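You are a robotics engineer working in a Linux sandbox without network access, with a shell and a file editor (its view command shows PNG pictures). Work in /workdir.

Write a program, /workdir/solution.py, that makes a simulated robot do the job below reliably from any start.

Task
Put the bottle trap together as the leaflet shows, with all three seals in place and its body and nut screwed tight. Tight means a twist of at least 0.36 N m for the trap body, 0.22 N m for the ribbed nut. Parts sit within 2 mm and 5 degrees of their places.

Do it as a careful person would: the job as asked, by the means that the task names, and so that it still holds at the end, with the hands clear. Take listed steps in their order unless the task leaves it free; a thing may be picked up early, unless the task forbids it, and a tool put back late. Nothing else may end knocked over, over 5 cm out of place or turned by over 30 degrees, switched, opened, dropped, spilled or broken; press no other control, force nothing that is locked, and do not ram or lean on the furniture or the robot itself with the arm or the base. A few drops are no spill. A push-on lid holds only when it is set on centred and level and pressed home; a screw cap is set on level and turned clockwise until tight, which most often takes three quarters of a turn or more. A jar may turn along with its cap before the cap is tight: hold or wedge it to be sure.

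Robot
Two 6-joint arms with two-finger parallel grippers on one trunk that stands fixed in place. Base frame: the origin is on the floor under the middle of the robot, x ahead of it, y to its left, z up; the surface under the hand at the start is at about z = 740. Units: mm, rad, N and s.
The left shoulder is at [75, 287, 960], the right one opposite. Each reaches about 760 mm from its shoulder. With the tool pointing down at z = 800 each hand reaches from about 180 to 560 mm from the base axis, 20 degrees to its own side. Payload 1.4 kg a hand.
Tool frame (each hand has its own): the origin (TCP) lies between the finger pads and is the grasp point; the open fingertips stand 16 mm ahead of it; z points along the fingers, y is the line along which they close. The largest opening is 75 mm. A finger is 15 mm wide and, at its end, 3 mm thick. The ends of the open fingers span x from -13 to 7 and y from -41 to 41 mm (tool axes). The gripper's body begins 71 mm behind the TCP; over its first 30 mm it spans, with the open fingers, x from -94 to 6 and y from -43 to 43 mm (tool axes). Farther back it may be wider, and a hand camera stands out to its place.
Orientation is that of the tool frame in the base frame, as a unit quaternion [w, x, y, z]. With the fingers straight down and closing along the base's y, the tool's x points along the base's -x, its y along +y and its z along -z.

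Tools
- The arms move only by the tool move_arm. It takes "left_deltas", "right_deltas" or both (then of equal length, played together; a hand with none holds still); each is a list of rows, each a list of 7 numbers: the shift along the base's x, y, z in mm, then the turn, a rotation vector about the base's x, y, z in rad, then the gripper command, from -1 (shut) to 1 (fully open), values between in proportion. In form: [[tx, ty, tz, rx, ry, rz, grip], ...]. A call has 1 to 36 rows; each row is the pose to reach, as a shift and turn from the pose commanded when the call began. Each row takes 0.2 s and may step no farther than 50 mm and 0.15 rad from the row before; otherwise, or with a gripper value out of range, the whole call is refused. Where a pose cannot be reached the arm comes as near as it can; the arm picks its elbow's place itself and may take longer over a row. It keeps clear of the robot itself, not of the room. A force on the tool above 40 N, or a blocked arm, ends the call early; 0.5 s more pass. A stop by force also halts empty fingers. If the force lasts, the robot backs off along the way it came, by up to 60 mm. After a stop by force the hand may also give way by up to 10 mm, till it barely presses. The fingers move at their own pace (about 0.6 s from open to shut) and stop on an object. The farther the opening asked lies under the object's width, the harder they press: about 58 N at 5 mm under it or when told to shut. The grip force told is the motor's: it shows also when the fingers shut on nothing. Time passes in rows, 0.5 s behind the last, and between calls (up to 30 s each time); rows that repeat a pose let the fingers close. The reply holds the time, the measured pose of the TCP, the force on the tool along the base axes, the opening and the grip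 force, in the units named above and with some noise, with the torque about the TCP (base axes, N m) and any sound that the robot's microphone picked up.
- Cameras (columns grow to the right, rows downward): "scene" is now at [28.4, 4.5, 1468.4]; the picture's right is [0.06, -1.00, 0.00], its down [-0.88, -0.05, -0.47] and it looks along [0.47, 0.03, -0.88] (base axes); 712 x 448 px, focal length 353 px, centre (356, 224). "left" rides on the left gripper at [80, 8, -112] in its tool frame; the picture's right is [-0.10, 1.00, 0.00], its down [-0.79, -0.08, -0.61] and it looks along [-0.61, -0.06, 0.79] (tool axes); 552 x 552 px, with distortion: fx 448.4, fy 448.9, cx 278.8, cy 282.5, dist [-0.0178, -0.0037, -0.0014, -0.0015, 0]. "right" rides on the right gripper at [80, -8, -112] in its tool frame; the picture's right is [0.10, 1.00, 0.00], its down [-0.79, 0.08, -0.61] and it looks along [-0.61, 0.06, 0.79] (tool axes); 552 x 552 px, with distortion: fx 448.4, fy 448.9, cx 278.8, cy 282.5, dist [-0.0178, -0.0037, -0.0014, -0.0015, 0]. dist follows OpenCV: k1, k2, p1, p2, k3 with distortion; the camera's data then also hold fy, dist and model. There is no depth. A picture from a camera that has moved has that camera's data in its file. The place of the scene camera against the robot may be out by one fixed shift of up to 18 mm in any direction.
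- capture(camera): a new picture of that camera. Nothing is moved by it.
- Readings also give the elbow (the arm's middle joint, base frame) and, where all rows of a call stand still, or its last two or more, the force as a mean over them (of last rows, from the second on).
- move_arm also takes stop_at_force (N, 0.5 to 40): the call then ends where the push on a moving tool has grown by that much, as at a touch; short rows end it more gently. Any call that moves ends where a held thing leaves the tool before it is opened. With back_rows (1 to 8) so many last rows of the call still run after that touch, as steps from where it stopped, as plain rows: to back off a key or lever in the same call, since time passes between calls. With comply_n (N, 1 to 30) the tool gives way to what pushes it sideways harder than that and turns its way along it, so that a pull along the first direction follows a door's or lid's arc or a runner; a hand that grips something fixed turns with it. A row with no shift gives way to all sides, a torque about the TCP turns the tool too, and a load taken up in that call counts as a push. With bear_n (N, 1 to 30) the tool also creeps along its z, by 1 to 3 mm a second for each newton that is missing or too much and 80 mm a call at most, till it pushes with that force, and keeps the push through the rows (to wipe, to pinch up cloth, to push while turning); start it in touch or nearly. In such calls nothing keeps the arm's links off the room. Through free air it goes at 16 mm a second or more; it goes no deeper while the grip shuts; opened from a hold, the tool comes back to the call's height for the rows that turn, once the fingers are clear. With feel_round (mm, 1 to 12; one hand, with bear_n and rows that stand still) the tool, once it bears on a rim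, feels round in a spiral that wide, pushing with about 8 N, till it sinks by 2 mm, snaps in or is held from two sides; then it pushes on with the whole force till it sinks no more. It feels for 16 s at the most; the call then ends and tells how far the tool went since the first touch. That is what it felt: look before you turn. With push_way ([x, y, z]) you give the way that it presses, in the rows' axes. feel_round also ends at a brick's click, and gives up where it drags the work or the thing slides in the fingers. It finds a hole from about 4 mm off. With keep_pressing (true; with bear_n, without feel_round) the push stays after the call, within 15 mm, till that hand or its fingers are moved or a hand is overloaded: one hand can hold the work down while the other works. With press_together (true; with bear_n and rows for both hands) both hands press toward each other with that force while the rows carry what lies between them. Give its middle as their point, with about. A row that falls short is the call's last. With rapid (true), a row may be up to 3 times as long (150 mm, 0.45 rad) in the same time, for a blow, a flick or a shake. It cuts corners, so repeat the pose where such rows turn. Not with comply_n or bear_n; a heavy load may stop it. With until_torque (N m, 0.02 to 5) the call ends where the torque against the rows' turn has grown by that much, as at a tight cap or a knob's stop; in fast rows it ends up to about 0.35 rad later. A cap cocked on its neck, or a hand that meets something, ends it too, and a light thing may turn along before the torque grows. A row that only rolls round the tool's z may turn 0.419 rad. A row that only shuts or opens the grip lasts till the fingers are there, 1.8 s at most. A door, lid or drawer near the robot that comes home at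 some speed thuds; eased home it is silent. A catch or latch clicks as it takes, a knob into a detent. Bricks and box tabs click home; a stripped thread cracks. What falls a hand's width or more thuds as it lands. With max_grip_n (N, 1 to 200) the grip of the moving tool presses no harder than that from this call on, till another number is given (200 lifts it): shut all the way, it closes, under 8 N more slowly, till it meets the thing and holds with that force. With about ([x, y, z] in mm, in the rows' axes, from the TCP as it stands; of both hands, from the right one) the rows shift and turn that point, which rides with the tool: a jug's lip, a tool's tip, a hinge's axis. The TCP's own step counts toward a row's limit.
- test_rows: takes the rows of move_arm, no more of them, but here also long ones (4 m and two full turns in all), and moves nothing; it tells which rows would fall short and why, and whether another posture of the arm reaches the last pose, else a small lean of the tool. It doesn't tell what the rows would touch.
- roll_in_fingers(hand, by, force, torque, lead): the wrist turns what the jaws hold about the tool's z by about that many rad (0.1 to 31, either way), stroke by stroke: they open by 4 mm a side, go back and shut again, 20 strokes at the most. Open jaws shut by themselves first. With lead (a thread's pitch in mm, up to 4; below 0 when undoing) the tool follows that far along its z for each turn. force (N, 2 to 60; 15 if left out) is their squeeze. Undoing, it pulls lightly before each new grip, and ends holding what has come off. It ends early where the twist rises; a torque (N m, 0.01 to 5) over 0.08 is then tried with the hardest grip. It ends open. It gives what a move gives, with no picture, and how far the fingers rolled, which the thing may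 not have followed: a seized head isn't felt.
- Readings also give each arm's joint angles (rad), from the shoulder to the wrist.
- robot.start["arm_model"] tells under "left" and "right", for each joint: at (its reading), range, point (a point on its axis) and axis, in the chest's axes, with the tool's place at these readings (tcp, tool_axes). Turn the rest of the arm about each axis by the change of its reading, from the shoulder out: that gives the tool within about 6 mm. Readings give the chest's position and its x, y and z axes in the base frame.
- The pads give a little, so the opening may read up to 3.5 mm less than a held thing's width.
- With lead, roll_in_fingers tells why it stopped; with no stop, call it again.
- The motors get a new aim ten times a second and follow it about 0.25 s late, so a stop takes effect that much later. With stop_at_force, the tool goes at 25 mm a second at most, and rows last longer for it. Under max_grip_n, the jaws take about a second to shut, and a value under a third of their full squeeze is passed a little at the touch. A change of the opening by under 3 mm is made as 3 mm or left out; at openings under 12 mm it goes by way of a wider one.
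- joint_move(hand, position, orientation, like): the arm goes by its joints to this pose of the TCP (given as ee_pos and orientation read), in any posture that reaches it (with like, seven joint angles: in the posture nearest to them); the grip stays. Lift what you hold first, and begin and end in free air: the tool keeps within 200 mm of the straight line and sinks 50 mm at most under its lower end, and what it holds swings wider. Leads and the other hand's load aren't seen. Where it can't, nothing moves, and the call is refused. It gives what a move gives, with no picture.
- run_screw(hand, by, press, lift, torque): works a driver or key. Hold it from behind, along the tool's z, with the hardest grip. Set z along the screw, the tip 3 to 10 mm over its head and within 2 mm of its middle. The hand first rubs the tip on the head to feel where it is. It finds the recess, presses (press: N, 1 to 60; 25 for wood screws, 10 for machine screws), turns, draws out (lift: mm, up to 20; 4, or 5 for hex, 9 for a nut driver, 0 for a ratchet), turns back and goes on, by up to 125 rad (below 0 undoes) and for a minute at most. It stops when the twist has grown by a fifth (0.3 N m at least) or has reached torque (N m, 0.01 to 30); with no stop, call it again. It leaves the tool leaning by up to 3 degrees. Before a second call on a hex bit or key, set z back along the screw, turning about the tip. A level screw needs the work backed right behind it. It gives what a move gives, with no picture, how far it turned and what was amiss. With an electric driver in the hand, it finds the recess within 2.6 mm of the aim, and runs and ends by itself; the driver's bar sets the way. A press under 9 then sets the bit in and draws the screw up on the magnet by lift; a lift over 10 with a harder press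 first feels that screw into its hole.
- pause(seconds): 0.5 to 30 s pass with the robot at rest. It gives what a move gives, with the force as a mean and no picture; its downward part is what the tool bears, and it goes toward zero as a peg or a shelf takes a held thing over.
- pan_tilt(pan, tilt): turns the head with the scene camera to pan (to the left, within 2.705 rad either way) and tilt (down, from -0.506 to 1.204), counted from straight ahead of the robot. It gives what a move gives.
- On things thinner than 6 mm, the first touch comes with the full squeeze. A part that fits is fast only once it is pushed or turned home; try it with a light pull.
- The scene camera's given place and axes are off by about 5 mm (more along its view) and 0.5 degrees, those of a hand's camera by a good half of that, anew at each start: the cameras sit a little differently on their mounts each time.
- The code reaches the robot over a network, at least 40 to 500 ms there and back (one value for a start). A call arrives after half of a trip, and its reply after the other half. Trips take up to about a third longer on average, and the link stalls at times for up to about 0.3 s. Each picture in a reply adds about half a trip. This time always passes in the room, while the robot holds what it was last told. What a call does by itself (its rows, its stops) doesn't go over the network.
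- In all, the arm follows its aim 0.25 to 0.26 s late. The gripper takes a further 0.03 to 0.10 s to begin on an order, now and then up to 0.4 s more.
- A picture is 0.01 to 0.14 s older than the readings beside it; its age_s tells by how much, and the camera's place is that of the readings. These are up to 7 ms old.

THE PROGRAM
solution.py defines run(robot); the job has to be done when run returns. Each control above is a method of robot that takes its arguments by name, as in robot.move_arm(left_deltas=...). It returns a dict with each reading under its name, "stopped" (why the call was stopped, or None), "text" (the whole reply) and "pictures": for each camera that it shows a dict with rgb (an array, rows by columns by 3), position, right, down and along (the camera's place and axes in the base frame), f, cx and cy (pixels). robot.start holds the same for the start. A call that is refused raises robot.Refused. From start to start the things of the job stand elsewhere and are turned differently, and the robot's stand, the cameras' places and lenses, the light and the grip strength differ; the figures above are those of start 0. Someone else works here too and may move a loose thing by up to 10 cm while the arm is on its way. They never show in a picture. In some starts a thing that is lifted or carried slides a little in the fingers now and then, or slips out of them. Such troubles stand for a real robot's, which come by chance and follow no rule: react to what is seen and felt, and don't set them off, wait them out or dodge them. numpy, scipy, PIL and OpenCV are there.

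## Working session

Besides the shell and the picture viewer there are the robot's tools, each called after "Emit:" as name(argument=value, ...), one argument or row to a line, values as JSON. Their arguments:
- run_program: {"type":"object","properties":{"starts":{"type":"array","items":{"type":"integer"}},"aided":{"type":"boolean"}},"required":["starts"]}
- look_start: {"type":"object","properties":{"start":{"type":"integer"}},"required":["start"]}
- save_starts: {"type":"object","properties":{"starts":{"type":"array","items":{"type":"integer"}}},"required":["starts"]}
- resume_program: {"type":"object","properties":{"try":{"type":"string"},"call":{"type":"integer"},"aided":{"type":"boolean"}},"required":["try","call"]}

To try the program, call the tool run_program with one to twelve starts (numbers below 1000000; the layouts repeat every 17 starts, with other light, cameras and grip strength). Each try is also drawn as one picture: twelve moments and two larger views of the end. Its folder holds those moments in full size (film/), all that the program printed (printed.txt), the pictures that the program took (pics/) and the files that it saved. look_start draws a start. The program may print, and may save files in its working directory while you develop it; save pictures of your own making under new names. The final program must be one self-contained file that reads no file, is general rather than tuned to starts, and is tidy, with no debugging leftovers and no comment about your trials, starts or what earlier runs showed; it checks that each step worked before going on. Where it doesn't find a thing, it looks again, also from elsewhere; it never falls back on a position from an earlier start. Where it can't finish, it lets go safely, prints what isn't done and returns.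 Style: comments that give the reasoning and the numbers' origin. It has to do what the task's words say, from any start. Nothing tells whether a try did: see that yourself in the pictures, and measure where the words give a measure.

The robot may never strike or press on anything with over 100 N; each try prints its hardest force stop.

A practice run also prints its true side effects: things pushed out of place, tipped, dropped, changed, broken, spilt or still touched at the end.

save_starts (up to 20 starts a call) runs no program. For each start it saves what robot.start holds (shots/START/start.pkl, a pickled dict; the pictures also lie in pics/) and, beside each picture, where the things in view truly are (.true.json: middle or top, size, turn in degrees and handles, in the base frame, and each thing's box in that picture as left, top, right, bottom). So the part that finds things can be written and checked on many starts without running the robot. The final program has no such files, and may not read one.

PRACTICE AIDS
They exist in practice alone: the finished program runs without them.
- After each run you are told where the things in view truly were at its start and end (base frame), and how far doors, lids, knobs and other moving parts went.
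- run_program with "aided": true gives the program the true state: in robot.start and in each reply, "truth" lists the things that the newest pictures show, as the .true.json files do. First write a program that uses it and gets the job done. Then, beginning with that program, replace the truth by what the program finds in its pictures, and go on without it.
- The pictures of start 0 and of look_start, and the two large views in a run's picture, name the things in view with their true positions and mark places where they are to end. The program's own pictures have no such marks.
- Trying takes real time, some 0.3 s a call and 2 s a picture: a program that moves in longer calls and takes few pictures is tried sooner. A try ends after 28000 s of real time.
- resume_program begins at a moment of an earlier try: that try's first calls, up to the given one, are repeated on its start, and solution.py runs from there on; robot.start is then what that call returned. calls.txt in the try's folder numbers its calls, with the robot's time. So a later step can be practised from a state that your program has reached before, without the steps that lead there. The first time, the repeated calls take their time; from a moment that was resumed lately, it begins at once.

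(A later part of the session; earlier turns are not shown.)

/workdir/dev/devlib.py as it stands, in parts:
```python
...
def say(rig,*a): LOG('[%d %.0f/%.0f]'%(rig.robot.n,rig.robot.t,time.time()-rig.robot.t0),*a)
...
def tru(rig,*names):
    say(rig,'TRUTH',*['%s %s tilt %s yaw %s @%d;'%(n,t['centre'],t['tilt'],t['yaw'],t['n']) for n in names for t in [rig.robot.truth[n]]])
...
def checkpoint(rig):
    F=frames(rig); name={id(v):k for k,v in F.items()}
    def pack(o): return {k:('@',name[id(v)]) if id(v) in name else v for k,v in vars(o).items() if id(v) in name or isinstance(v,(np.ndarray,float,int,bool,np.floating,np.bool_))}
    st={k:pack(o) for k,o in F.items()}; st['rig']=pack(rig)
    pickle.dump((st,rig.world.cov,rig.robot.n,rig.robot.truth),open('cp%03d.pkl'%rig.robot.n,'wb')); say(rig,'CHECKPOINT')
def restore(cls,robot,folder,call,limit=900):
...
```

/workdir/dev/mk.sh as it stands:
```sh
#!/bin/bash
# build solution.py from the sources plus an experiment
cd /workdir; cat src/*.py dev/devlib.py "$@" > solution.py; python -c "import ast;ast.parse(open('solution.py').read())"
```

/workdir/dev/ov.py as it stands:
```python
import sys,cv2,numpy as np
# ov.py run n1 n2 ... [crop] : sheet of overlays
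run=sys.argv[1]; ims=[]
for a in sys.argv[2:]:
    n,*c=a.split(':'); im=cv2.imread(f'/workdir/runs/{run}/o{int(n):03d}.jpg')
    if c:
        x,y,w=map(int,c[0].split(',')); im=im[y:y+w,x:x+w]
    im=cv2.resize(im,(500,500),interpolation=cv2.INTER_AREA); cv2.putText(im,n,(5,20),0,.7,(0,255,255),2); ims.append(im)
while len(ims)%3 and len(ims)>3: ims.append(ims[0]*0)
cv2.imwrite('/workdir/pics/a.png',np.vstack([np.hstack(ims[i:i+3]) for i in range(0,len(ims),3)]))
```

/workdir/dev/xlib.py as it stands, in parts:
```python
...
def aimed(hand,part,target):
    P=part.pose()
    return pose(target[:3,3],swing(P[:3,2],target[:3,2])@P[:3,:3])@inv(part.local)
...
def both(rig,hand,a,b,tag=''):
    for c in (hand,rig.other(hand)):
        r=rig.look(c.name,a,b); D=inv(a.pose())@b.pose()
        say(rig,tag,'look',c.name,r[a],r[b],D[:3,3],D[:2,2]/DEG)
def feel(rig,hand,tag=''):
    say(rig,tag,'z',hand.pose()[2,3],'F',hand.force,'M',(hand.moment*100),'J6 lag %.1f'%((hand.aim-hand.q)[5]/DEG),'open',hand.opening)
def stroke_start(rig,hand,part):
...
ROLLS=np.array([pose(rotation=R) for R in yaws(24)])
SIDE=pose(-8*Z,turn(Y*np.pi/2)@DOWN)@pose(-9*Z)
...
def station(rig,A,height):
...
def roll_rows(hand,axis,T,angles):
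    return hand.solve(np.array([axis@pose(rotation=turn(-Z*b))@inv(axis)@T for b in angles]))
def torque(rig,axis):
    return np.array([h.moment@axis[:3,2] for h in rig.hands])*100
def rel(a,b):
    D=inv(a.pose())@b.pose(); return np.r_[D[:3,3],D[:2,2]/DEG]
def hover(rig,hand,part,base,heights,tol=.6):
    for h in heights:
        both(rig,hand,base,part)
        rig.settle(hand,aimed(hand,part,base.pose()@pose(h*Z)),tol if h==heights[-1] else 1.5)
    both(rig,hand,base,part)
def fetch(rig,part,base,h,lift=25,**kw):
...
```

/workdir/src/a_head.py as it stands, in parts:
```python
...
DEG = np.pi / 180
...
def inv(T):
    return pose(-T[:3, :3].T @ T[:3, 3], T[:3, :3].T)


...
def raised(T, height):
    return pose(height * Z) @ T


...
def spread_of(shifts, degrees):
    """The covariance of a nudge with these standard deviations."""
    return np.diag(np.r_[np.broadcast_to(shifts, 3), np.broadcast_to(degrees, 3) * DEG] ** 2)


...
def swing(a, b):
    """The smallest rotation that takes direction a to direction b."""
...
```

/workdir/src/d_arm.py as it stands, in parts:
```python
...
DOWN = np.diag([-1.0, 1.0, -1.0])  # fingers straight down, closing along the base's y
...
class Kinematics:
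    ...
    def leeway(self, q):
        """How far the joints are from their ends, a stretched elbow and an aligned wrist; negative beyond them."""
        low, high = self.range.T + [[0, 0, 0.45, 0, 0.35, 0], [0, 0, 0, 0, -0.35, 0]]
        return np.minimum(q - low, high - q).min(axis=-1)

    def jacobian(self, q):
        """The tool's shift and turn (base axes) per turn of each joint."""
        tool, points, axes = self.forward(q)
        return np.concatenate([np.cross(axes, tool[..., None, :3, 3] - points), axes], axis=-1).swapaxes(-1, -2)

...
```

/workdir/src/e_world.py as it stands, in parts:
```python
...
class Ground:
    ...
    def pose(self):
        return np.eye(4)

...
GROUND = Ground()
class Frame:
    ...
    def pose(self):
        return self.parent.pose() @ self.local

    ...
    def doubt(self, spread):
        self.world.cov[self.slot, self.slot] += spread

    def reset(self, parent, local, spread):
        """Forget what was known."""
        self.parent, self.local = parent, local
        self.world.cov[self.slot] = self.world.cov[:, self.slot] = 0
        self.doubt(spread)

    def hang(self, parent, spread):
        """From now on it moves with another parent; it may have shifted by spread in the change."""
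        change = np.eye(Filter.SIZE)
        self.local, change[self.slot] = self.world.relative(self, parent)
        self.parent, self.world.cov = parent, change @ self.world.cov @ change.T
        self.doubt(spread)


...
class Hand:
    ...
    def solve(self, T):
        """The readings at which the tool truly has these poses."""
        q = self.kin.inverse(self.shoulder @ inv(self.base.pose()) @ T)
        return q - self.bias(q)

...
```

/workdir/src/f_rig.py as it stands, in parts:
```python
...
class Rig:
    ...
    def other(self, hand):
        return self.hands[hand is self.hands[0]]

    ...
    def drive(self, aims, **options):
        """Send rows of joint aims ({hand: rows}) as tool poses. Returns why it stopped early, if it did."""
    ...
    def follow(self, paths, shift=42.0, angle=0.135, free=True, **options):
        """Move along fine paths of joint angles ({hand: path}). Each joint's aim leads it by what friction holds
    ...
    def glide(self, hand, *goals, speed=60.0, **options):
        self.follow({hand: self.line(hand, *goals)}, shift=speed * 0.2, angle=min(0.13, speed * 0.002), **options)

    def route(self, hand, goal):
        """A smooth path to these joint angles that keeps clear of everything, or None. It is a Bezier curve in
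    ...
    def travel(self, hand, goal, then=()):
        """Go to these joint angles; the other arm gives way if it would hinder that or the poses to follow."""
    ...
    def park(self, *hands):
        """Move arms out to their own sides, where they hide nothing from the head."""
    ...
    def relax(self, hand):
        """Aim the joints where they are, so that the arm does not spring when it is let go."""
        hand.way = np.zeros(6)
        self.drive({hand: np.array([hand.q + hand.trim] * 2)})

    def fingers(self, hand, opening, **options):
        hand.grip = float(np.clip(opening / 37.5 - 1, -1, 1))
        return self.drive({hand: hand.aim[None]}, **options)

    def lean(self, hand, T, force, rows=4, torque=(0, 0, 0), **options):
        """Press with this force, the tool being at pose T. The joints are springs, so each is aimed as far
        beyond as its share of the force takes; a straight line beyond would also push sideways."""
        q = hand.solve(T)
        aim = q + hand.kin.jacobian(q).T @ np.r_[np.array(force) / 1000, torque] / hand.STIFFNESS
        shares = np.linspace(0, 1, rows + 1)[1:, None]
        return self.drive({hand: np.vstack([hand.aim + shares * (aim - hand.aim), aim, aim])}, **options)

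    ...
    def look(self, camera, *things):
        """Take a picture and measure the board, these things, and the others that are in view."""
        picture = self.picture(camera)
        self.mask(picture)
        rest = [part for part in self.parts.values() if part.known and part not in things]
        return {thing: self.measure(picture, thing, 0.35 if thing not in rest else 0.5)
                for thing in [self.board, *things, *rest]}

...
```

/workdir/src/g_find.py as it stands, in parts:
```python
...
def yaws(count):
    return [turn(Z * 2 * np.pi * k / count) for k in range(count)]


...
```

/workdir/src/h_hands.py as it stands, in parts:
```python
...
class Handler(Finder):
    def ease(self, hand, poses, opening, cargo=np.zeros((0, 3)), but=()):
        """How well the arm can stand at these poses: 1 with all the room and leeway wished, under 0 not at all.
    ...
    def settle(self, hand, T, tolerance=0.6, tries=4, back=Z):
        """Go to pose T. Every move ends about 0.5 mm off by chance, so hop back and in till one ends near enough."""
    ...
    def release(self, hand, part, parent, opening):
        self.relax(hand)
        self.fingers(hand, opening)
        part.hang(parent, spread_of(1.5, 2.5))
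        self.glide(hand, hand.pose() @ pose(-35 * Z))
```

```bash
cd /workdir; cut -c1-170 runs/021_start13/log.txt; cp pics/a.png pics/b.png; python dev/ov.py 021_start13 $(ls runs/021_start13/o*.jpg | sed 's/.*o\([0-9]*\).jpg/\1/' | awk '{a[NR]=$1} END{print a[1],a[2],a[5],a[NR-5],a[NR-4],a[NR-3],a[NR-2],a[NR-1],a[NR]}')
```

```text
[266 414/10]  look left 0.69 0.43 [  0.6  -2.4 -11.2] [-0.7  3.2]
[267 414/12]  look right 0.64 0.0 [  0.6  -2.6 -11.2] [-0.7  3.2]
[267 414/12] TRUTH body [371.0, 322.0, 836.0] tilt 0 yaw 80.0 @267; tube [368.0, 309.0, 825.0] tilt 0 yaw -179.0 @267;
[267 414/12] CHECKPOINT
[267 414/13] plan cone 1.0 left 0.0
[270 423/24] look 0.91
[271 425/26] settle [-0.3 -0.4 -0.9]
[272 425/28] look 0.91
[273 427/30] settle [-0.6  0.2  0. ]
[274 430/34] gripped 5.9 22.3
[276 431/39] held 0.9 [-1.3  0.4  1.4  1.8  0.  -0.2]
[276 431/39] TRUTH cone [397.0, -8.0, 787.0] tilt 1 yaw -91.0 @276;
[276 431/39] place ease 1.0
[279 441/59]  look left 0.56 0.85 [-2.3 -0.3 66.5] [0.5 0. ]
[280 441/62]  look right 0.6 0.85 [-1.6 -0.3 67.7] [-0.   0.3]
[281 444/67] settle [0.4 0.1 0.8]
[282 444/69]  look left 0.49 0.84 [-0.1 -0.2 54.5] [0.  0.1]
[283 444/72]  look right 0.59 0.78 [ 0.  -0.3 54.8] [-0.3  0.4]
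[284 447/76] settle [-0.9  0.1 -0.1]
[285 449/79] settle [-0.4 -0.7 -1.8]
[286 450/82] settle [ 1.1 -0.1  0.8]
[287 452/85] settle [ 0.8  0.5 -0. ]
[289 454/90]  look left 0.48 0.88 [-0.   0.2 47. ] [-0.1 -0. ]
[290 454/93]  look right 0.56 0.75 [ 0.1  0.2 47.1] [-0.3  0.1]
[290 454/93] TRUTH body [371.0, 322.0, 836.0] tilt 0 yaw 80.0 @290; cone [368.0, 309.0, 883.0] tilt 2 yaw 141.0 @290;
[290 454/93] CHECKPOINT
[291 456/95] 44 z 895.05 F [-1.2  0.6  1.1] M [5. 2. 0.] J6 lag -0.2 open 5.9
[291 456/95] [-0.5  0.5 44.1  0.2 -0. ]
[292 457/98] 41 z 893.44 F [-0.9  0.   0.9] M [ 1. -4.  4.] J6 lag -0.1 open 5.9
[292 457/98] [ 0.1  0.1 42.4  0.1  0.1]
[293 457/100]  look left 0.46 0.92 [-0.7  0.4 42.5] [0.1 0.2]
[294 457/103]  look right 0.58 0.83 [-0.7  0.3 42.5] [-0.   0.2]
[294 457/103] TRUTH body [371.0, 322.0, 836.0] tilt 0 yaw 80.0 @294; cone [368.0, 308.0, 879.0] tilt 2 yaw 140.0 @294;
[294 457/103] CHECKPOINT
[298 463/115]  look left 0.47 0.94 [-0.9  0.3 41.4] [ 0.6 -0.4]
[299 463/116]  look right 0.6 0.86 [-0.8  0.4 41.4] [ 0.5 -0.4]
[299 463/116] TRUTH body [371.0, 322.0, 836.0] tilt 0 yaw 80.0 @299; cone [368.0, 308.0, 877.0] tilt 0 yaw 141.0 @299; tube [368.0, 309.0, 825.0] tilt 0 yaw -179.0 @299;
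[299 463/116] CHECKPOINT
```

View /workdir/pics/a.png

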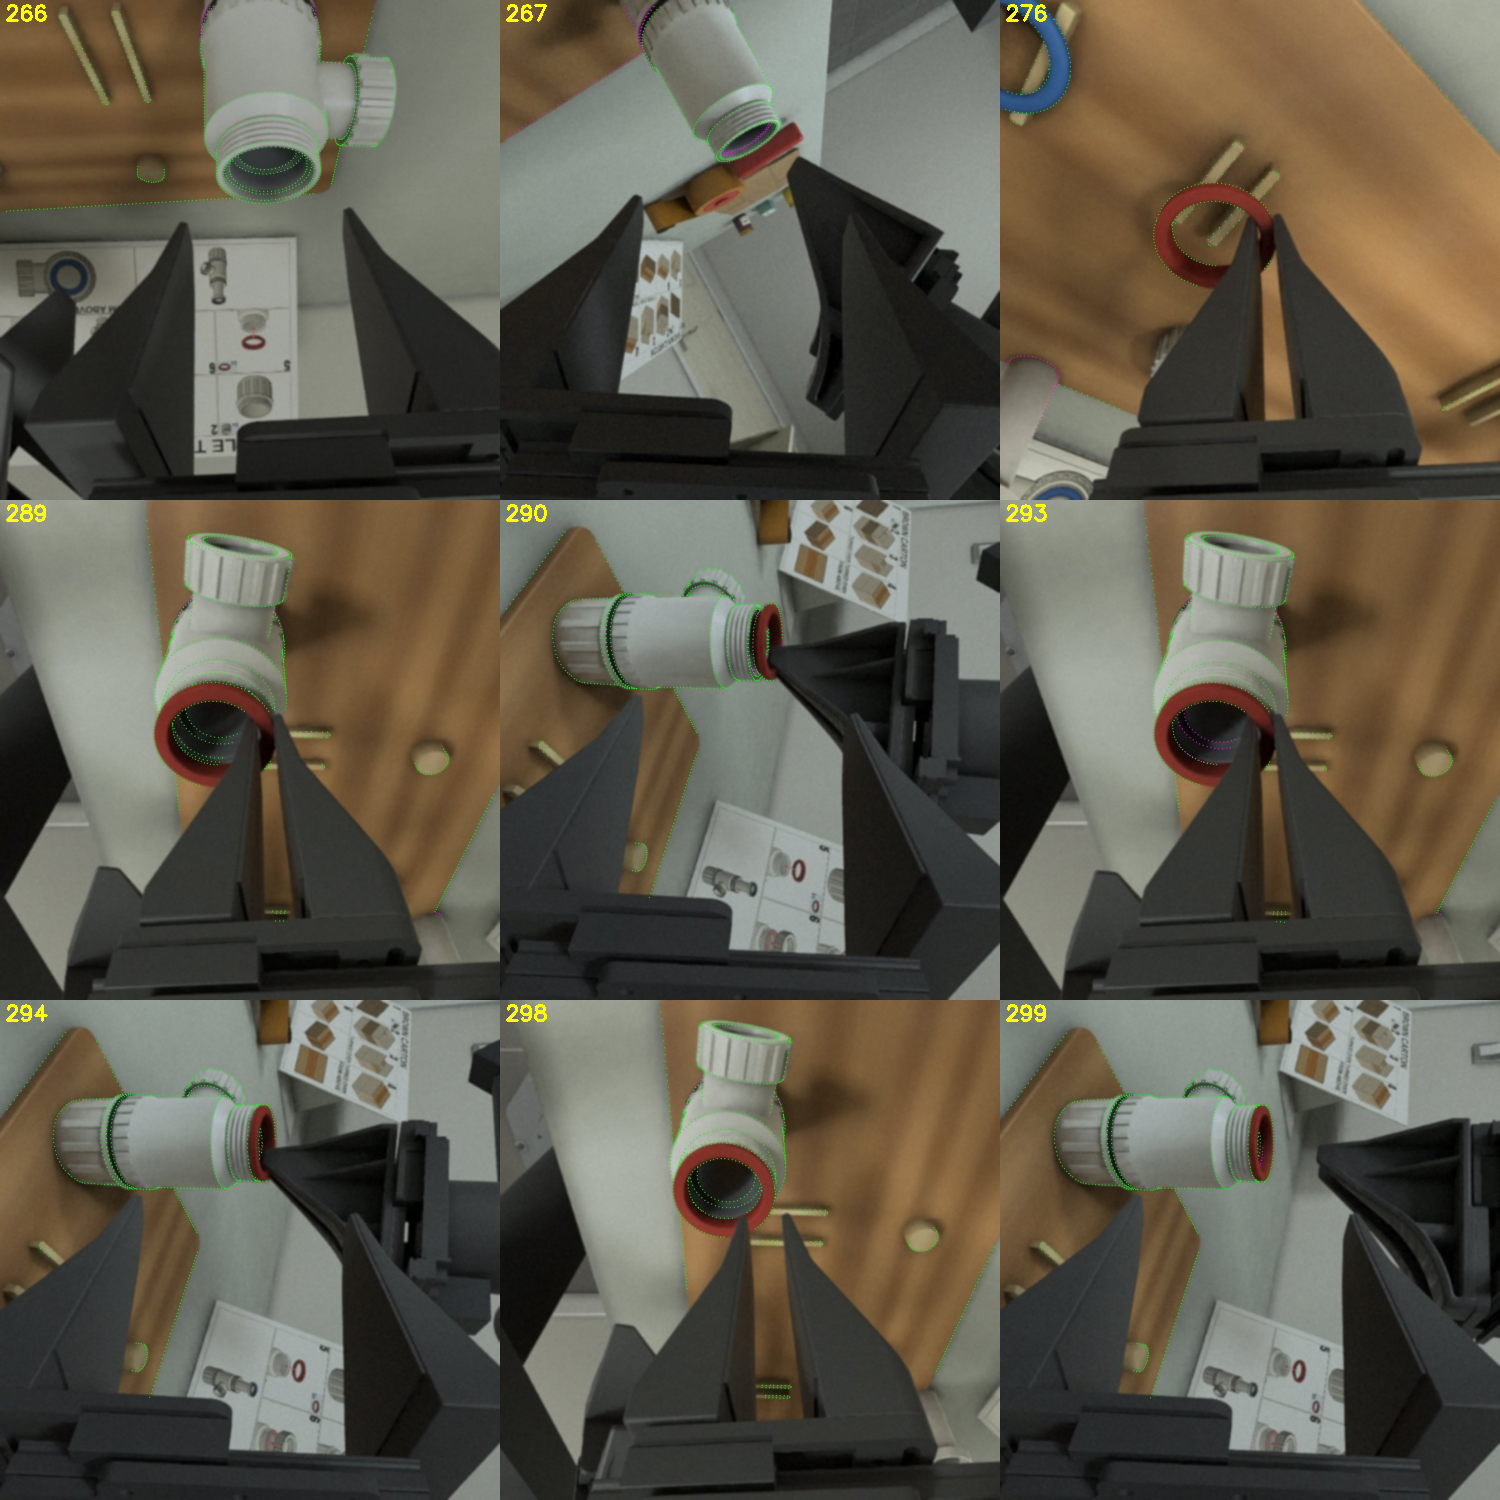

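```bash
cd /workdir; cat > dev/x10.py <<'E'
def run(robot):
    rig=restore(Handler,robot,'021_start13',299,480)
    try:
        P=rig.parts; cup,seal,body,tube,cone,nut=[P[k] for k in 'cup seal body tube cone nut'.split()]; A,B=rig.hands
        tube.reset(body,pose(-11.5*Z),spread_of(.2,.2)); cone.reset(body,pose(41.2*Z),spread_of(.3,.5))
        hand=fetch(rig,nut,body,45+9.3+2)
        hover(rig,hand,nut,body,(63,57))
        tru(rig,'body','nut'); checkpoint(rig)
        for h in (52,47,42):
            rig.glide(hand,aimed(hand,nut,body.pose()@pose(h*Z)),speed=30,free=False); feel(rig,hand,h); say(rig,rel(body,nut))
        both(rig,hand,body,nut); tru(rig,'body','nut')
        rig.release(hand,nut,body,67); body.doubt(spread_of((1,1,0),0))
        both(rig,hand,body,nut); tru(rig,'body','cone','nut'); checkpoint(rig)
        G,span=stroke_start(rig,A,nut)
        rig.park(B); T=nut.pose()@G
        rig.travel(A,A.solve(T@pose(-35*Z)),[T]); rig.look(A.name,body,nut)
        rig.settle(A,nut.pose()@G,.8)
        rig.fingers(A,0,max_grip_n=200); feel(rig,A,'gripped'); checkpoint(rig)
        axis=body.pose(); T0=A.pose(); nut.hang(A,spread_of(.5,1))
        rig.lean(A,T0,-Z*6); feel(rig,A,'lean')
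        a=0
        while a<span-.6:
            q=roll_rows(A,axis,T0,a+np.arange(1,9)*.1); a+=.8
            aim=q+A.trim+A.kin.jacobian(q).swapaxes(1,2)@np.r_[-Z*6/1000,0,0,0]/A.STIFFNESS
            st=rig.drive({A:np.vstack([aim,aim[-1:]])}); feel(rig,A,'a %.0f %s'%(a/DEG,st))
            body.doubt(spread_of((1,1,0),(0,0,20))); nut.doubt(spread_of(.5,2))
            rig.look(A.name,body,nut); tru(rig,'body','nut'); say(rig,'off axis',rel(body,nut))
            if st: break
        checkpoint(rig)
        rig.relax(A); rig.glide(A,raised(A.pose(),8)); rig.look(A.name,body,nut); tru(rig,'body','nut'); checkpoint(rig)
    except Exception:
        print(traceback.format_exc()[-900:])
E
dev/mk.sh dev/xlib.py dev/x10.py
```

```text
(no output)
```

Emit:
resume_program(
  try="021_start13",
  call=299,
  aided=true,
)

```text
start 13: the program ran to its end; ended at 548 s after 52 calls; force stops 0; side effects: trap nut is still touched; picture: runs/022_start13/film.png
truly, at the start (base frame, mm): trap cup middle [397.0, 102.0, 777.0], turned -68.0 degrees; cup seal middle [403.0, 213.0, 761.0], turned -92.0 degrees; dip tube middle [543.0, 111.0, 798.0], turned 164.0 degrees; cone washer middle [396.0, -7.0, 763.0], turned -92.0 degrees; inlet pipe middle [576.0, -29.0, 791.0], turned 153.0 degrees; flat washer middle [393.0, -97.0, 761.0], turned -92.0 degrees; trap body middle [564.0, 287.0, 776.0], turned -40.0 degrees; ribbed nut middle [496.0, 45.0, 759.0], turned 168.0 degrees; trap parts board middle [450.0, 96.0, 752.0], turned -92.0 degrees
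truly, at the end (base frame, mm): trap cup middle [362.0, 313.0, 782.0], turned 12.0 degrees; cup seal middle [362.0, 313.0, 798.0], turned 130.0 degrees; dip tube middle [363.0, 313.0, 829.0], turned 143.0 degrees; cone washer middle [363.0, 312.0, 882.0], turned 103.0 degrees; inlet pipe middle [576.0, -29.0, 791.0], turned 153.0 degrees; flat washer middle [393.0, -97.0, 761.0], turned -92.0 degrees; trap body middle [373.0, 321.0, 841.0], turned 43.0 degrees; ribbed nut middle [364.0, 312.0, 885.0], turned -28.0 degrees; trap parts board middle [450.0, 96.0, 752.0], turned -92.0 degrees
```

```bash
cd /workdir; cut -c1-170 runs/022_start13/log.txt;  python dev/ov.py 022_start13 $(ls runs/022_start13/o*.jpg | sed 's/.*o\([0-9]*\).jpg/\1/' | awk '{a[NR]=$1} END{print a[2],a[8],a[9],a[12],a[13],a[NR]}')
```

```text
[299 464/0] plan nut 1.0 left 0.0
[302 474/10] look 0.58
[303 477/12] settle [0.4 1.  1.3]
[304 477/13] look 0.58
[305 479/14] settle [-1.2  1.6 -0.7]
[306 481/17] settle [-1.2  1.  -1.7]
[307 482/19] settle [0.2 0.1 0.3]
[308 484/23] gripped 52.8 32.2
[310 486/29] held 0.59 [-0.1 -0.8 -1.  -0.9  0.2 -0.3]
[310 486/29] TRUTH nut [496.0, 45.0, 781.0] tilt 1 yaw 168.0 @310;
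[310 486/29] place ease 1.0
[313 494/49]  look left 0.64 0.51 [-2.5 -1.4 77.5] [-0.2  0.1]
[314 494/51]  look right 0.61 0.61 [-3.2 -1.6 79.1] [-0.2  0.2]
[315 497/54] settle [ 0.2 -0.9  1.2]
[316 497/55]  look left 0.61 0.53 [-1.1 -0.6 64.1] [0.2 0.2]
[317 497/57]  look right 0.58 0.68 [-1.3 -0.7 64.3] [0.2 0.2]
[318 500/60] settle [-0.1 -0.5 -0.4]
[319 500/61]  look left 0.63 0.54 [-0.7  0.2 56.6] [ 0.3 -0.1]
[320 500/63]  look right 0.6 0.62 [-0.7  0.1 56.7] [ 0.3 -0.1]
[320 500/63] TRUTH body [371.0, 322.0, 836.0] tilt 0 yaw 80.0 @320; nut [368.0, 307.0, 893.0] tilt 1 yaw -159.0 @320;
[320 500/63] CHECKPOINT
[321 502/67] 52 z 900.16 F [1.  0.7 0.7] M [-2.  5. -2.] J6 lag -0.2 open 52.8
[321 502/67] [-0.1 -0.  52.1 -0.1  0.1]
[322 504/70] 47 z 896.06 F [0.5 1.1 2.3] M [1. 5. 1.] J6 lag -0.3 open 52.8
[322 504/70] [-0.6  0.1 48.  -0.2  0.2]
[323 505/73] 42 z 893.67 F [0.4 0.3 5. ] M [16.  8.  4.] J6 lag -0.2 open 52.8
[323 505/73] [ 0.1  0.9 45.6 -0.1  0.1]
[324 505/75]  look left 0.68 0.53 [ 1.1  0.  45.3] [-0.3  0.3]
[325 505/78]  look right 0.61 0.53 [ 1.  -0.  45.7] [-0.3  0.2]
[325 505/78] TRUTH body [369.0, 321.0, 836.0] tilt 0 yaw 80.0 @325; nut [367.0, 308.0, 883.0] tilt 1 yaw -159.0 @325;
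[329 511/88]  look left 0.65 0.52 [ 1.1  0.5 43.4] [-0.7 -1.1]
[330 511/90]  look right 0.62 0.6 [ 0.3  0.1 45.8] [-0.5 -0.2]
[330 511/90] TRUTH body [369.0, 320.0, 836.0] tilt 0 yaw 80.0 @330; cone [366.0, 307.0, 877.0] tilt 0 yaw 140.0 @330; nut [367.0, 307.0, 882.0] tilt 0 yaw -159.0 @330;
[330 511/90] CHECKPOINT
[330 511/90] stroke (17, 19) [-30.1 -18.2  -6.6   4.6  10.   10.   10.   10.   10.   10.   10.   10.   10.   10.   10.   10.   10.   10.   10.    3.3  -8.1 -19.9 -32.  -4
[334 521/100] settle [0.4 0.9 0.3]
[335 523/102] settle [0.9 0.3 1.4]
[336 524/103] settle [ 0.4 -0.3  0.2]
[337 526/108] gripped z 893.98 F [-1.9  0.1  0.7] M [ 4. -4. -2.] J6 lag -0.5 open 52.5
[337 526/108] CHECKPOINT
[338 528/114] lean z 893.2 F [-0.2 -0.2  5.7] M [ 3. -6.  0.] J6 lag 0.2 open 52.5
[339 530/124] a 46 None z 893.04 F [-2.9 -0.7  4.9] M [ 0. -1.  3.] J6 lag -0.8 open 52.5
[340 530/126] TRUTH body [371.0, 319.0, 836.0] tilt 0 yaw 75.0 @340; nut [367.0, 306.0, 882.0] tilt 0 yaw 156.0 @340;
[340 530/126] off axis [ 1.2 -0.2 44.1  0.   0.2]
[341 534/137] a 92 None z 893.08 F [-0.9 -0.5  4.9] M [3. 3. 5.] J6 lag -0.6 open 52.5
[342 534/139] TRUTH body [370.0, 318.0, 836.0] tilt 0 yaw 68.0 @342; nut [365.0, 306.0, 882.0] tilt 0 yaw 110.0 @342;
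[342 534/139] off axis [ 0.6 -0.9 44.   1.2  0.6]
[343 537/149] a 138 None z 892.77 F [-0.5  0.1  5.4] M [ 1. -5.  6.] J6 lag -0.3 open 52.5
[344 537/151] TRUTH body [370.0, 319.0, 836.0] tilt 0 yaw 56.0 @344; nut [363.0, 308.0, 881.0] tilt 0 yaw 64.0 @344;
[344 537/151] off axis [ 0.5 -1.3 43.8  0.9  0.6]
[345 541/162] a 183 None z 892.53 F [0.7 0.8 5.5] M [-3. -3.  2.] J6 lag -0.6 open 52.5
[346 541/164] TRUTH body [373.0, 321.0, 836.0] tilt 0 yaw 47.0 @346; nut [364.0, 312.0, 881.0] tilt 0 yaw 18.0 @346;
[346 541/164] off axis [ 0.2 -1.2 43.3 -0.4  0.2]
[347 544/170] a 229 None z 892.03 F [1.2 0.8 5.2] M [-6.  0.  5.] J6 lag -0.5 open 52.5
[348 544/172] TRUTH body [375.0, 321.0, 836.0] tilt 0 yaw 43.0 @348; nut [365.0, 312.0, 881.0] tilt 0 yaw -28.0 @348;
[348 544/172] off axis [-1.4 -1.2 42.4  0.6  0.9]
[348 544/172] CHECKPOINT
[351 547/186] TRUTH body [373.0, 321.0, 841.0] tilt 1 yaw 43.0 @351; nut [364.0, 312.0, 885.0] tilt 1 yaw -28.0 @351;
[351 547/186] CHECKPOINT
```

View /workdir/pics/a.png

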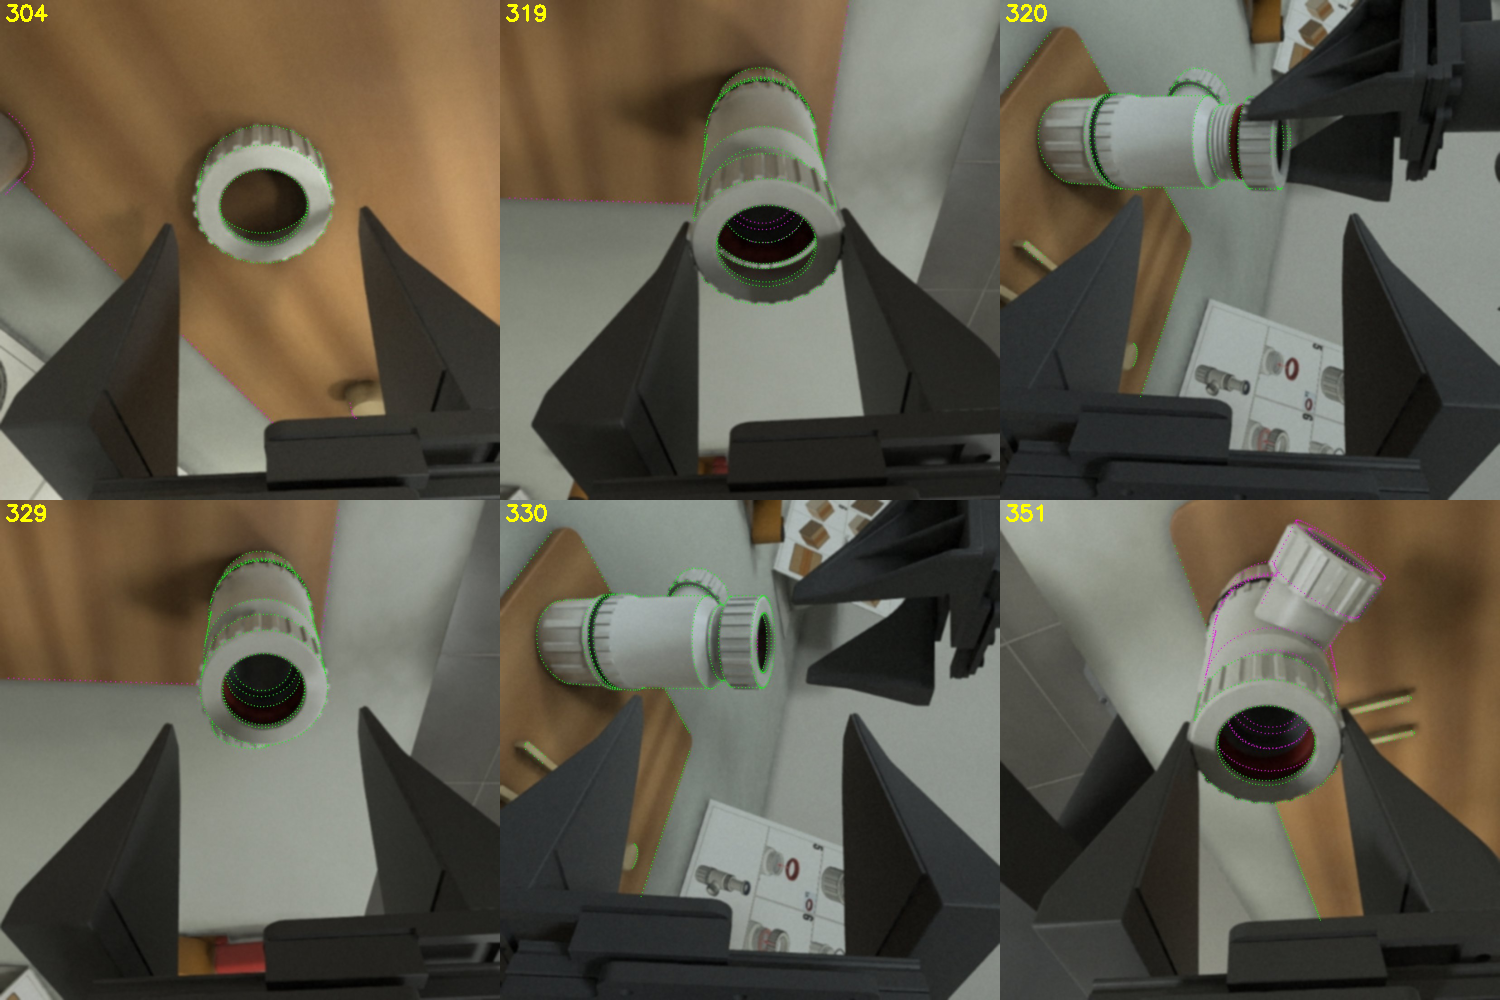

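```bash
cd /workdir; cat >> dev/xlib.py <<'E'
def to_station(rig,A,cup,top):
    B=rig.other(A); h=(inv(cup.pose())@A.pose())[2,3]
    C=station(rig,A,h)
    TA=C@ROLLS@pose(h*Z,DOWN); q=A.solve(TA); ok=A.kin.leeway(q)>.1
    k=np.argmax(np.where(ok,q[:,5],-9))
    rig.travel(A,q[k])
    TB=lambda:pose(cup.pose()[:3,3],swing(C[:3,2],cup.pose()[:3,2])@C[:3,:3])@SIDE
    B.grip=1
    rig.follow({B:rig.route(B,B.solve(TB()@pose(-70*Z)))})
    for s in (35,0):
        both(rig,B,cup,top)
        rig.settle(B,TB()@pose(-s*Z),2 if s else 1.2,back=-TB()[:3,2])
    rig.fingers(B,0,max_grip_n=200); feel(rig,A,'A'); feel(rig,B,'B')
E
cat > dev/x11.py <<'E'
def run(robot):
    rig=restore(Handler,robot,'022_start13',351,480)
    try:
        P=rig.parts; cup,seal,body,tube,cone,nut=[P[k] for k in 'cup seal body tube cone nut'.split()]; A,B=rig.hands
        D=inv(nut.pose())@body.pose(); body.reset(nut,pose(-44*Z,swing(D[:3,2],Z)@D[:3,:3]),spread_of((.3,.3,1),(.5,.5,3)))
        rig.glide(A,raised(A.pose(),10)); rig.look(A.name,nut,body)
        to_station(rig,A,cup,nut)
        body.hang(B,spread_of(1,1.5)); nut.doubt(spread_of(1,1.5)); both(rig,B,body,nut); checkpoint(rig)
        for stroke in range(4):
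            axis=nut.pose(); T0=A.pose()
            q=roll_rows(A,axis,T0,np.arange(1,72)*.06); n=np.argmax(A.kin.leeway(q[5:])<.05)+5
            q0=A.q; st=rig.drive({A:q[:n]+A.trim},until_torque=.2)
            say(rig,'stroke',n*.06/DEG,(q0-A.q)[5]/DEG,st,torque(rig,axis),rel(body,nut)); nut.doubt(spread_of(1,1.5)); both(rig,B,body,nut); tru(rig,'nut','body')
            if st: break
            rig.relax(A); rig.fingers(A,68); nut.hang(body,spread_of(1,1.5)); rig.look(A.name,nut,body)
            P0=nut.pose(); T=A.pose(); T=pose(P0[:3,3]+P0[:3,2]*(-4+7+9),swing(T[:3,2],-P0[:3,2])@T[:3,:3])
            q=roll_rows(A,P0,T,-np.arange(0,4.2,.05)); n=np.argmax(A.kin.leeway(q[10:])<.08)+10
            rig.follow({A:np.vstack([A.q,q[:n]])})
            rig.fingers(A,0,max_grip_n=200); nut.hang(A,spread_of(1,1.5)); rig.look(A.name,nut,body)
        checkpoint(rig)
        axis=nut.pose(); T0=A.pose()
        for k in range(1,14):
            q=roll_rows(A,axis,T0,[k*.04]*3)
            st=rig.drive({A:q+A.trim}); t=torque(rig,axis)
            say(rig,'a %.1f'%(k*.04/DEG),st,'tq',t,'lag %.1f'%((A.aim-A.q)[5]/DEG),'FA',A.force,'FB',B.force)
            if 35<t[0]<55: checkpoint(rig)
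            if st: break
        both(rig,B,body,nut); tru(rig,'nut','body','cup')
    except Exception:
        print(traceback.format_exc()[-900:])
E
dev/mk.sh dev/xlib.py dev/x11.py
```

```text
(no output)
```

Emit:
resume_program(
  try="022_start13",
  call=351,
  aided=true,
)

```text
start 13: the program ran to its end; ended at 696 s after 61 calls; force stops 0; side effects: trap cup is still touched; trap nut is still touched; picture: runs/023_start13/film.png
truly, at the start (base frame, mm): trap cup middle [397.0, 102.0, 777.0], turned -68.0 degrees; cup seal middle [403.0, 213.0, 761.0], turned -92.0 degrees; dip tube middle [543.0, 111.0, 798.0], turned 164.0 degrees; cone washer middle [396.0, -7.0, 763.0], turned -92.0 degrees; inlet pipe middle [576.0, -29.0, 791.0], turned 153.0 degrees; flat washer middle [393.0, -97.0, 761.0], turned -92.0 degrees; trap body middle [564.0, 287.0, 776.0], turned -40.0 degrees; ribbed nut middle [496.0, 45.0, 759.0], turned 168.0 degrees; trap parts board middle [450.0, 96.0, 752.0], turned -92.0 degrees
truly, at the end (base frame, mm): trap cup middle [420.0, -72.0, 920.0], turned -166.0 degrees; cup seal middle [410.0, -62.0, 929.0], turned -87.0 degrees; dip tube middle [390.0, -42.0, 943.0], turned -79.0 degrees; cone washer middle [358.0, -10.0, 969.0], turned -133.0 degrees; inlet pipe middle [576.0, -29.0, 791.0], turned 153.0 degrees; flat washer middle [393.0, -97.0, 761.0], turned -92.0 degrees; trap body middle [373.0, -42.0, 944.0], turned -148.0 degrees; ribbed nut middle [359.0, -12.0, 968.0], turned 114.0 degrees; trap parts board middle [450.0, 96.0, 752.0], turned -92.0 degrees; trap leaflet middle [776.0, 120.0, 873.0], turned -96.0 degrees
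```

```bash
cd /workdir; cut -c1-190 runs/023_start13/log.txt
```

```text
[353 549/9] station 0.53 [420. -80. 940.] [-0.6  0.6  0.4]
[356 559/48]  look right 0.77 None [  0.4  -1.2 102.3] [0.3 0. ]
[357 559/52]  look left 0.65 0.52 [  0.5  -1.3 102.2] [0.4 0. ]
[358 563/60] settle [-0.4 -0.5  0.1]
[359 563/61]  look right 0.75 None [  0.2  -1.4 102.1] [ 0.2 -0.1]
[360 563/64]  look left 0.64 0.54 [  0.3  -1.5 102.1] [ 0.2 -0.2]
[361 567/71] settle [-0.1  0.5  1.1]
[362 568/76] A z 975.75 F [ 0.1  0.3 -0.5] M [ 8. 12.  0.] J6 lag 0.5 open 52.5
[362 568/76] B z 924.86 F [-0.4 -0.3  0.9] M [2. 0. 3.] J6 lag -0.2 open 54.9
[363 568/78]  look right 0.56 None [-1.1 -1.2 42.6] [-0.4  0.1]
[364 568/81]  look left 0.49 0.53 [-1.8 -1.1 42. ] [0.1 1.2]
[364 568/81] CHECKPOINT
[366 590/141] stroke 220.02 210.14 None [ 5.6 -4.1] [-0.5  1.2 40.1 -0.4  0.7]
[367 590/143]  look right 0.56 None [-0.6  0.4 40.1] [-0.5  0.1]
[368 590/146]  look left 0.61 0.51 [ 1.5  0.  39.1] [-1.2  0.4]
[368 590/146] TRUTH nut [351.0, -12.0, 970.0] tilt 60 yaw -103.0 @368; body [366.0, -45.0, 945.0] tilt 60 yaw -145.0 @368;
[376 624/243] stroke 233.77 224.86 None [ 7.3 -1.5] [-2.5  0.1 40.2  0.1 -0.1]
[377 624/245]  look right 0.52 None [-2.9  0.  39.7] [ 0.2 -0.3]
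[378 624/248]  look left 0.55 0.49 [ 1.3 -0.3 37.6] [-1.   1.3]
[378 624/248] TRUTH nut [353.0, -11.0, 969.0] tilt 59 yaw 43.0 @378; body [367.0, -44.0, 945.0] tilt 59 yaw -146.0 @378;
[386 658/349] stroke 233.77 224.6 None [ 6.5 -4.1] [-2.4 -2.  37.8 -0.3  0.4]
[387 658/351]  look right 0.53 None [-2.5 -1.7 37.7] [-0.3  0.4]
[388 658/355]  look left 0.65 0.5 [ 1.2 -0.7 35.7] [-1.4  0.1]
[388 658/355] TRUTH nut [352.0, -12.0, 965.0] tilt 60 yaw -171.0 @388; body [364.0, -44.0, 942.0] tilt 60 yaw -145.0 @388;
   TEXT 395 ['stopped in row 9 (left hand): the torque grew by the amount asked; the commanded pose is now the measured one']
[395 675/410] stroke 233.77 26.83 stopped in row 9 (left hand): the torque grew by the amount asked; the commanded pose is now the measured one [-5.5  3.5] [-3.1 -0.9 35.3  0.1  0.1]
[396 675/412]  look right 0.56 None [-2.9 -0.9 35.5] [0.  0.1]
[397 675/415]  look left 0.5 0.5 [-2.9 -0.6 35. ] [0.3 0.1]
[397 675/415] TRUTH nut [352.0, -14.0, 964.0] tilt 60 yaw 152.0 @397; body [365.0, -45.0, 941.0] tilt 60 yaw -145.0 @397;
[397 675/415] CHECKPOINT
[398 678/423] a 2.3 None tq [ 21.1 -14.6] lag -1.8 FA [-1.1  1.3  0.1] FB [-0.2  0.4  0.1]
[399 680/428] a 4.6 None tq [ 31.4 -19.8] lag -2.5 FA [-1.8  1.2  0.4] FB [ 0.3 -0.2  0.2]
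[400 681/433] a 6.9 None tq [ 40.5 -31. ] lag -2.7 FA [-1.5  0.3 -0. ] FB [-0.1  0.3 -0. ]
[400 681/433] CHECKPOINT
[401 682/438] a 9.2 None tq [ 43.5 -34.4] lag -3.6 FA [-1.4  0.4  0.1] FB [0.3 0.4 0.2]
[401 682/438] CHECKPOINT
[402 684/442] a 11.5 None tq [ 53.7 -41.3] lag -4.1 FA [-0.4  0.3  0.3] FB [-0.4  0.7 -0.2]
[402 684/442] CHECKPOINT
[403 685/446] a 13.8 None tq [ 54.8 -47.5] lag -4.0 FA [-0.4  0.3  0.1] FB [-0.5  0.7 -0.1]
[403 685/446] CHECKPOINT
[404 686/450] a 16.0 None tq [ 59.5 -56.6] lag -4.7 FA [-0.4  0.7 -0.6] FB [-0.5  0.8  0.1]
[405 688/456] a 18.3 None tq [ 68.8 -60.9] lag -5.3 FA [-0.1  0.5  0.1] FB [-0.5  0.6  0.2]
[406 689/461] a 20.6 None tq [ 78.6 -65.5] lag -5.4 FA [-0.1  0.7 -0.9] FB [-0.6  0.5  0.1]
[407 690/465] a 22.9 None tq [ 88.8 -77. ] lag -6.2 FA [ 1.3 -0.9 -1.1] FB [-1.2  1.6  0.1]
[408 692/472] a 25.2 None tq [ 93.2 -82.5] lag -6.4 FA [ 1.3 -0.7 -0.5] FB [-1.4  0.9 -0.1]
[409 693/478] a 27.5 None tq [ 99.1 -86.1] lag -6.9 FA [ 0.9 -0.1 -1.5] FB [-1.   0.8 -0.2]
[410 695/482] a 29.8 None tq [106.4 -95.7] lag -7.3 FA [ 0.3  0.2 -1.8] FB [-0.6  0.9  0. ]
[411 695/484]  look right 0.48 None [-0.7  0.9 34.9] [-0.3 -0.2]
[412 695/489]  look left 0.0 0.47 [-2.   0.3 34.8] [0.2 0. ]
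[412 695/489] TRUTH nut [359.0, -12.0, 968.0] tilt 60 yaw 114.0 @412; body [373.0, -42.0, 944.0] tilt 60 yaw -148.0 @412; cup [420.0, -72.0, 920.0] tilt 60 yaw -166.0 @412;
```

```bash
cd /workdir; cat > dev/x12.py <<'E'
def run(robot):
    rig=restore(Handler,robot,'023_start13',401,520)
    try:
        P=rig.parts; cup,seal,body,tube,cone,nut,pipe=[P[k] for k in 'cup seal body tube cone nut pipe'.split()]; A,B=rig.hands
        rig.relax(A); rig.relax(B)
        rig.fingers(B,75)
        body.hang(A,spread_of(1.5,1.5)); nut.reset(body,pose(38.4*Z),spread_of((.2,.2,.5),.3))
        rig.glide(B,B.pose()@pose(-70*Z))
        both(rig,B,body,nut)
        rig.park(B)
        target=pose((365,315,777+59.5))
        Ts=np.array([target@pose(rotation=R)@inv(body.local) for R in yaws(36)]); T=Ts[np.argmax(A.kin.leeway(A.solve(Ts))+np.minimum(0,rig.ease(A,raised(Ts,25),67)))]
        rig.travel(A,A.solve(raised(T,25)),[T])
        rig.look(A.name,body)
        for h in (5,0): rig.glide(A,raised(aimed(A,body,target),h-1.5),free=h>0); feel(rig,A)
        rig.release(A,body,GROUND,70)
        rig.look(A.name,body,nut); tru(rig,'nut','body'); say(rig,body.pose()[:3,3],body.pose()[:3,2]*57)
        checkpoint(rig)
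        hand=fetch(rig,pipe,body,47.7+41.4+3)
        hover(rig,hand,pipe,body,(100,93))
        tru(rig,'body','pipe'); checkpoint(rig)
        for h in (86,80,74,68):
            rig.glide(hand,aimed(hand,pipe,body.pose()@pose(h*Z)),speed=30,free=False); feel(rig,hand,h); say(rig,rel(body,pipe))
            if rel(body,pipe)[2]>h+3: break
        both(rig,hand,body,pipe); tru(rig,'body','pipe'); checkpoint(rig)
        for f in (4,8,12,16,20,25):
            rig.lean(hand,aimed(hand,pipe,body.pose()@pose(rel(body,pipe)[2]*Z)),-Z*f); feel(rig,hand,'f %d'%f); say(rig,rel(body,pipe))
            body.doubt(spread_of((.5,.5,0),.3)); pipe.doubt(spread_of(.5,1)); rig.look(B.name,body,pipe); tru(rig,'body','pipe'); checkpoint(rig)
    except Exception:
        print(traceback.format_exc()[-900:])
E
dev/mk.sh dev/xlib.py dev/x12.py
```

```text
(no output)
```

Emit:
resume_program(
  try="023_start13",
  call=401,
  aided=true,
)

```text
start 13: the program ran to its end; ended at 761 s after 54 calls; force stops 0; side effects: trap pipe is still touched; picture: runs/024_start13/film.png
truly, at the start (base frame, mm): trap cup middle [397.0, 102.0, 777.0], turned -68.0 degrees; cup seal middle [403.0, 213.0, 761.0], turned -92.0 degrees; dip tube middle [543.0, 111.0, 798.0], turned 164.0 degrees; cone washer middle [396.0, -7.0, 763.0], turned -92.0 degrees; inlet pipe middle [576.0, -29.0, 791.0], turned 153.0 degrees; flat washer middle [393.0, -97.0, 761.0], turned -92.0 degrees; trap body middle [564.0, 287.0, 776.0], turned -40.0 degrees; ribbed nut middle [496.0, 45.0, 759.0], turned 168.0 degrees; trap parts board middle [450.0, 96.0, 752.0], turned -92.0 degrees
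truly, at the end (base frame, mm): trap cup middle [367.0, 308.0, 777.0], turned 60.0 degrees; cup seal middle [366.0, 308.0, 794.0], turned 178.0 degrees; cone washer middle [367.0, 308.0, 877.0], turned 120.0 degrees; inlet pipe middle [367.0, 308.0, 906.0], turned 161.0 degrees; flat washer middle [393.0, -97.0, 761.0], turned -92.0 degrees; trap body middle [367.0, 321.0, 836.0], turned 90.0 degrees; ribbed nut middle [367.0, 308.0, 875.0], turned 22.0 degrees; trap parts board middle [450.0, 96.0, 752.0], turned -92.0 degrees; trap leaflet middle [776.0, 120.0, 873.0], turned -96.0 degrees
```

```bash
cd /workdir; grep -v CHECK runs/024_start13/log.txt | cut -c1-190; python dev/ov.py 024_start13 $(ls runs/024_start13/o*.jpg | sed 's/.*o\([0-9]*\).jpg/\1/' | awk '{a[NR]=$1} END{print a[6],a[7],a[12],a[13],a[14],a[NR]}')
```

```text
[406 688/15]  look right 0.57 None [-0.  -0.  38.4] [-0. -0.]
[407 688/18]  look left 0.48 0.0 [-0.  -0.  38.4] [-0. -0.]
[411 701/46]  z 888.06 F [-0.1 -0.1  0.9] M [-1. -1. -1.] J6 lag -0.7 open 52.8
[412 702/49]  z 885.67 F [ 2.1 -1.4  2.7] M [-3. 10.  6.] J6 lag -0.4 open 52.8
[416 706/56] TRUTH nut [367.0, 308.0, 875.0] tilt 0 yaw 22.0 @416; body [367.0, 321.0, 836.0] tilt 0 yaw 90.0 @416;
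[416 706/56] [365.1 311.  836.6] [ 0.8 -0.8 57. ]
[416 706/56] plan pipe 0.8 left -45.0
[418 710/59] look 0.66
[419 713/60] settle [1.3 2.4 1.4]
[420 714/61] settle [0.7 1.1 3. ]
[421 716/62] settle [-0.   1.1  1.4]
[422 716/63] look 0.62
[423 718/65] settle [-0.1 -0.5 -0.3]
[424 720/67] gripped 47.2 26.0
[426 722/71] held 0.62 [ 0.3 -0.1  0.6 -0.5 -0.1 -0. ]
[426 722/71] TRUTH pipe [576.0, -30.0, 810.0] tilt 0 yaw 153.0 @426;
[426 722/71] place ease 1.0
[429 730/81]  look left None 0.67 [ -1.4   1.3 113.9] [ 0.3 -0. ]
[430 730/83]  look right 0.71 0.69 [ -1.6   1.5 114.5] [-0.3 -0.7]
[431 733/85] settle [-1.1 -1.3  1.7]
[432 735/87] settle [-0.4 -0.4 -2. ]
[433 735/88]  look left None 0.68 [-0.1  0.3 98. ] [ 0.1 -0.4]
[434 735/90]  look right 0.71 0.64 [ 0.1  0.6 98.1] [ 0.1 -0.5]
[435 737/91] settle [-0.4  0.4  0.2]
[436 737/92]  look left None 0.69 [ 0.1  0.5 93.1] [ 0.1 -0.3]
[437 737/94]  look right 0.69 0.67 [ 0.1  0.6 93. ] [ 0.1 -0.3]
[437 737/94] TRUTH body [367.0, 321.0, 836.0] tilt 0 yaw 90.0 @437; pipe [367.0, 308.0, 929.0] tilt 0 yaw 160.0 @437;
[438 740/96] 86 z 967.16 F [3.5 2.  2.3] M [ 0.  7. -4.] J6 lag -0.3 open 47.2
[438 740/96] [-0.7 -0.3 87.2  0.   0.1]
[439 741/98] 80 z 959.47 F [-0.3  0.8  1.4] M [-2. -1.  1.] J6 lag -0.4 open 47.2
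[439 741/98] [-0.8  0.5 79.5  0.   0.1]
[440 742/101] 74 z 954.2 F [-0.9 -0.7  0.5] M [-4. -2. -1.] J6 lag -0.3 open 47.2
[440 742/101] [ 0.2  0.  74.3  0.  -0. ]
[441 744/103] 68 z 950.46 F [0.  1.2 2.8] M [ 2. 12.  3.] J6 lag -0.3 open 47.2
[441 744/103] [ 0.3 -2.8 70.6  0.   0.5]
[442 744/104]  look left None 0.69 [ 0.6 -2.9 70.6] [-0.   0.5]
[443 744/107]  look right 0.0 0.69 [ 0.6 -3.  70.5] [-0.1  0.3]
[443 744/107] TRUTH body [369.0, 321.0, 837.0] tilt 1 yaw 90.0 @443; pipe [370.0, 308.0, 906.0] tilt 0 yaw 160.0 @443;
[444 747/113] f 4 z 949.6 F [-0.2  0.1  2.2] M [ 3. -8.  1.] J6 lag -0.0 open 47.2
[444 747/113] [-0.2 -0.4 69.6  0.3 -0. ]
[445 747/114] TRUTH body [368.0, 321.0, 836.0] tilt 0 yaw 90.0 @445; pipe [368.0, 309.0, 906.0] tilt 0 yaw 161.0 @445;
[446 750/120] f 8 z 948.99 F [-1.  -0.7  6.5] M [ 5. -7.  1.] J6 lag 0.1 open 47.2
[446 750/120] [ 1.2  0.1 69.3  0.2 -0.2]
[447 750/121] TRUTH body [368.0, 321.0, 836.0] tilt 0 yaw 90.0 @447; pipe [369.0, 309.0, 906.0] tilt 0 yaw 161.0 @447;
[448 752/127] f 12 z 947.77 F [ 1.6  0.6 11.4] M [-2.  1. -4.] J6 lag 0.3 open 47.2
[448 752/127] [ 0.5  2.1 68.3  0.1 -0.4]
[449 752/129] TRUTH body [367.0, 321.0, 836.0] tilt 0 yaw 90.0 @449; pipe [368.0, 309.0, 906.0] tilt 0 yaw 161.0 @449;
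[450 755/135] f 16 z 946.93 F [ 2.3  0.4 14.5] M [-1. -2. -4.] J6 lag 0.2 open 47.2
[450 755/135] [ 0.4  0.9 68.2  0.1 -0.4]
[451 755/136] TRUTH body [367.0, 321.0, 836.0] tilt 0 yaw 90.0 @451; pipe [367.0, 308.0, 906.0] tilt 0 yaw 161.0 @451;
[452 758/142] f 20 z 944.21 F [ 0.8 -0.2 16.8] M [-8. -9. -3.] J6 lag 0.2 open 47.2
[452 758/142] [ 0.3  1.4 66.5  0.3 -0.7]
[453 758/143] TRUTH body [366.0, 321.0, 836.0] tilt 0 yaw 90.0 @453; pipe [367.0, 308.0, 906.0] tilt 0 yaw 161.0 @453;
[454 760/149] f 25 z 940.53 F [ 0.3 -0.3 23.3] M [ -4. -21.  -3.] J6 lag 0.4 open 47.2
[454 760/149] [ 0.5  2.7 62.8  0.4 -1. ]
[455 760/151] TRUTH body [367.0, 321.0, 836.0] tilt 0 yaw 90.0 @455; pipe [367.0, 308.0, 906.0] tilt 0 yaw 161.0 @455;
```

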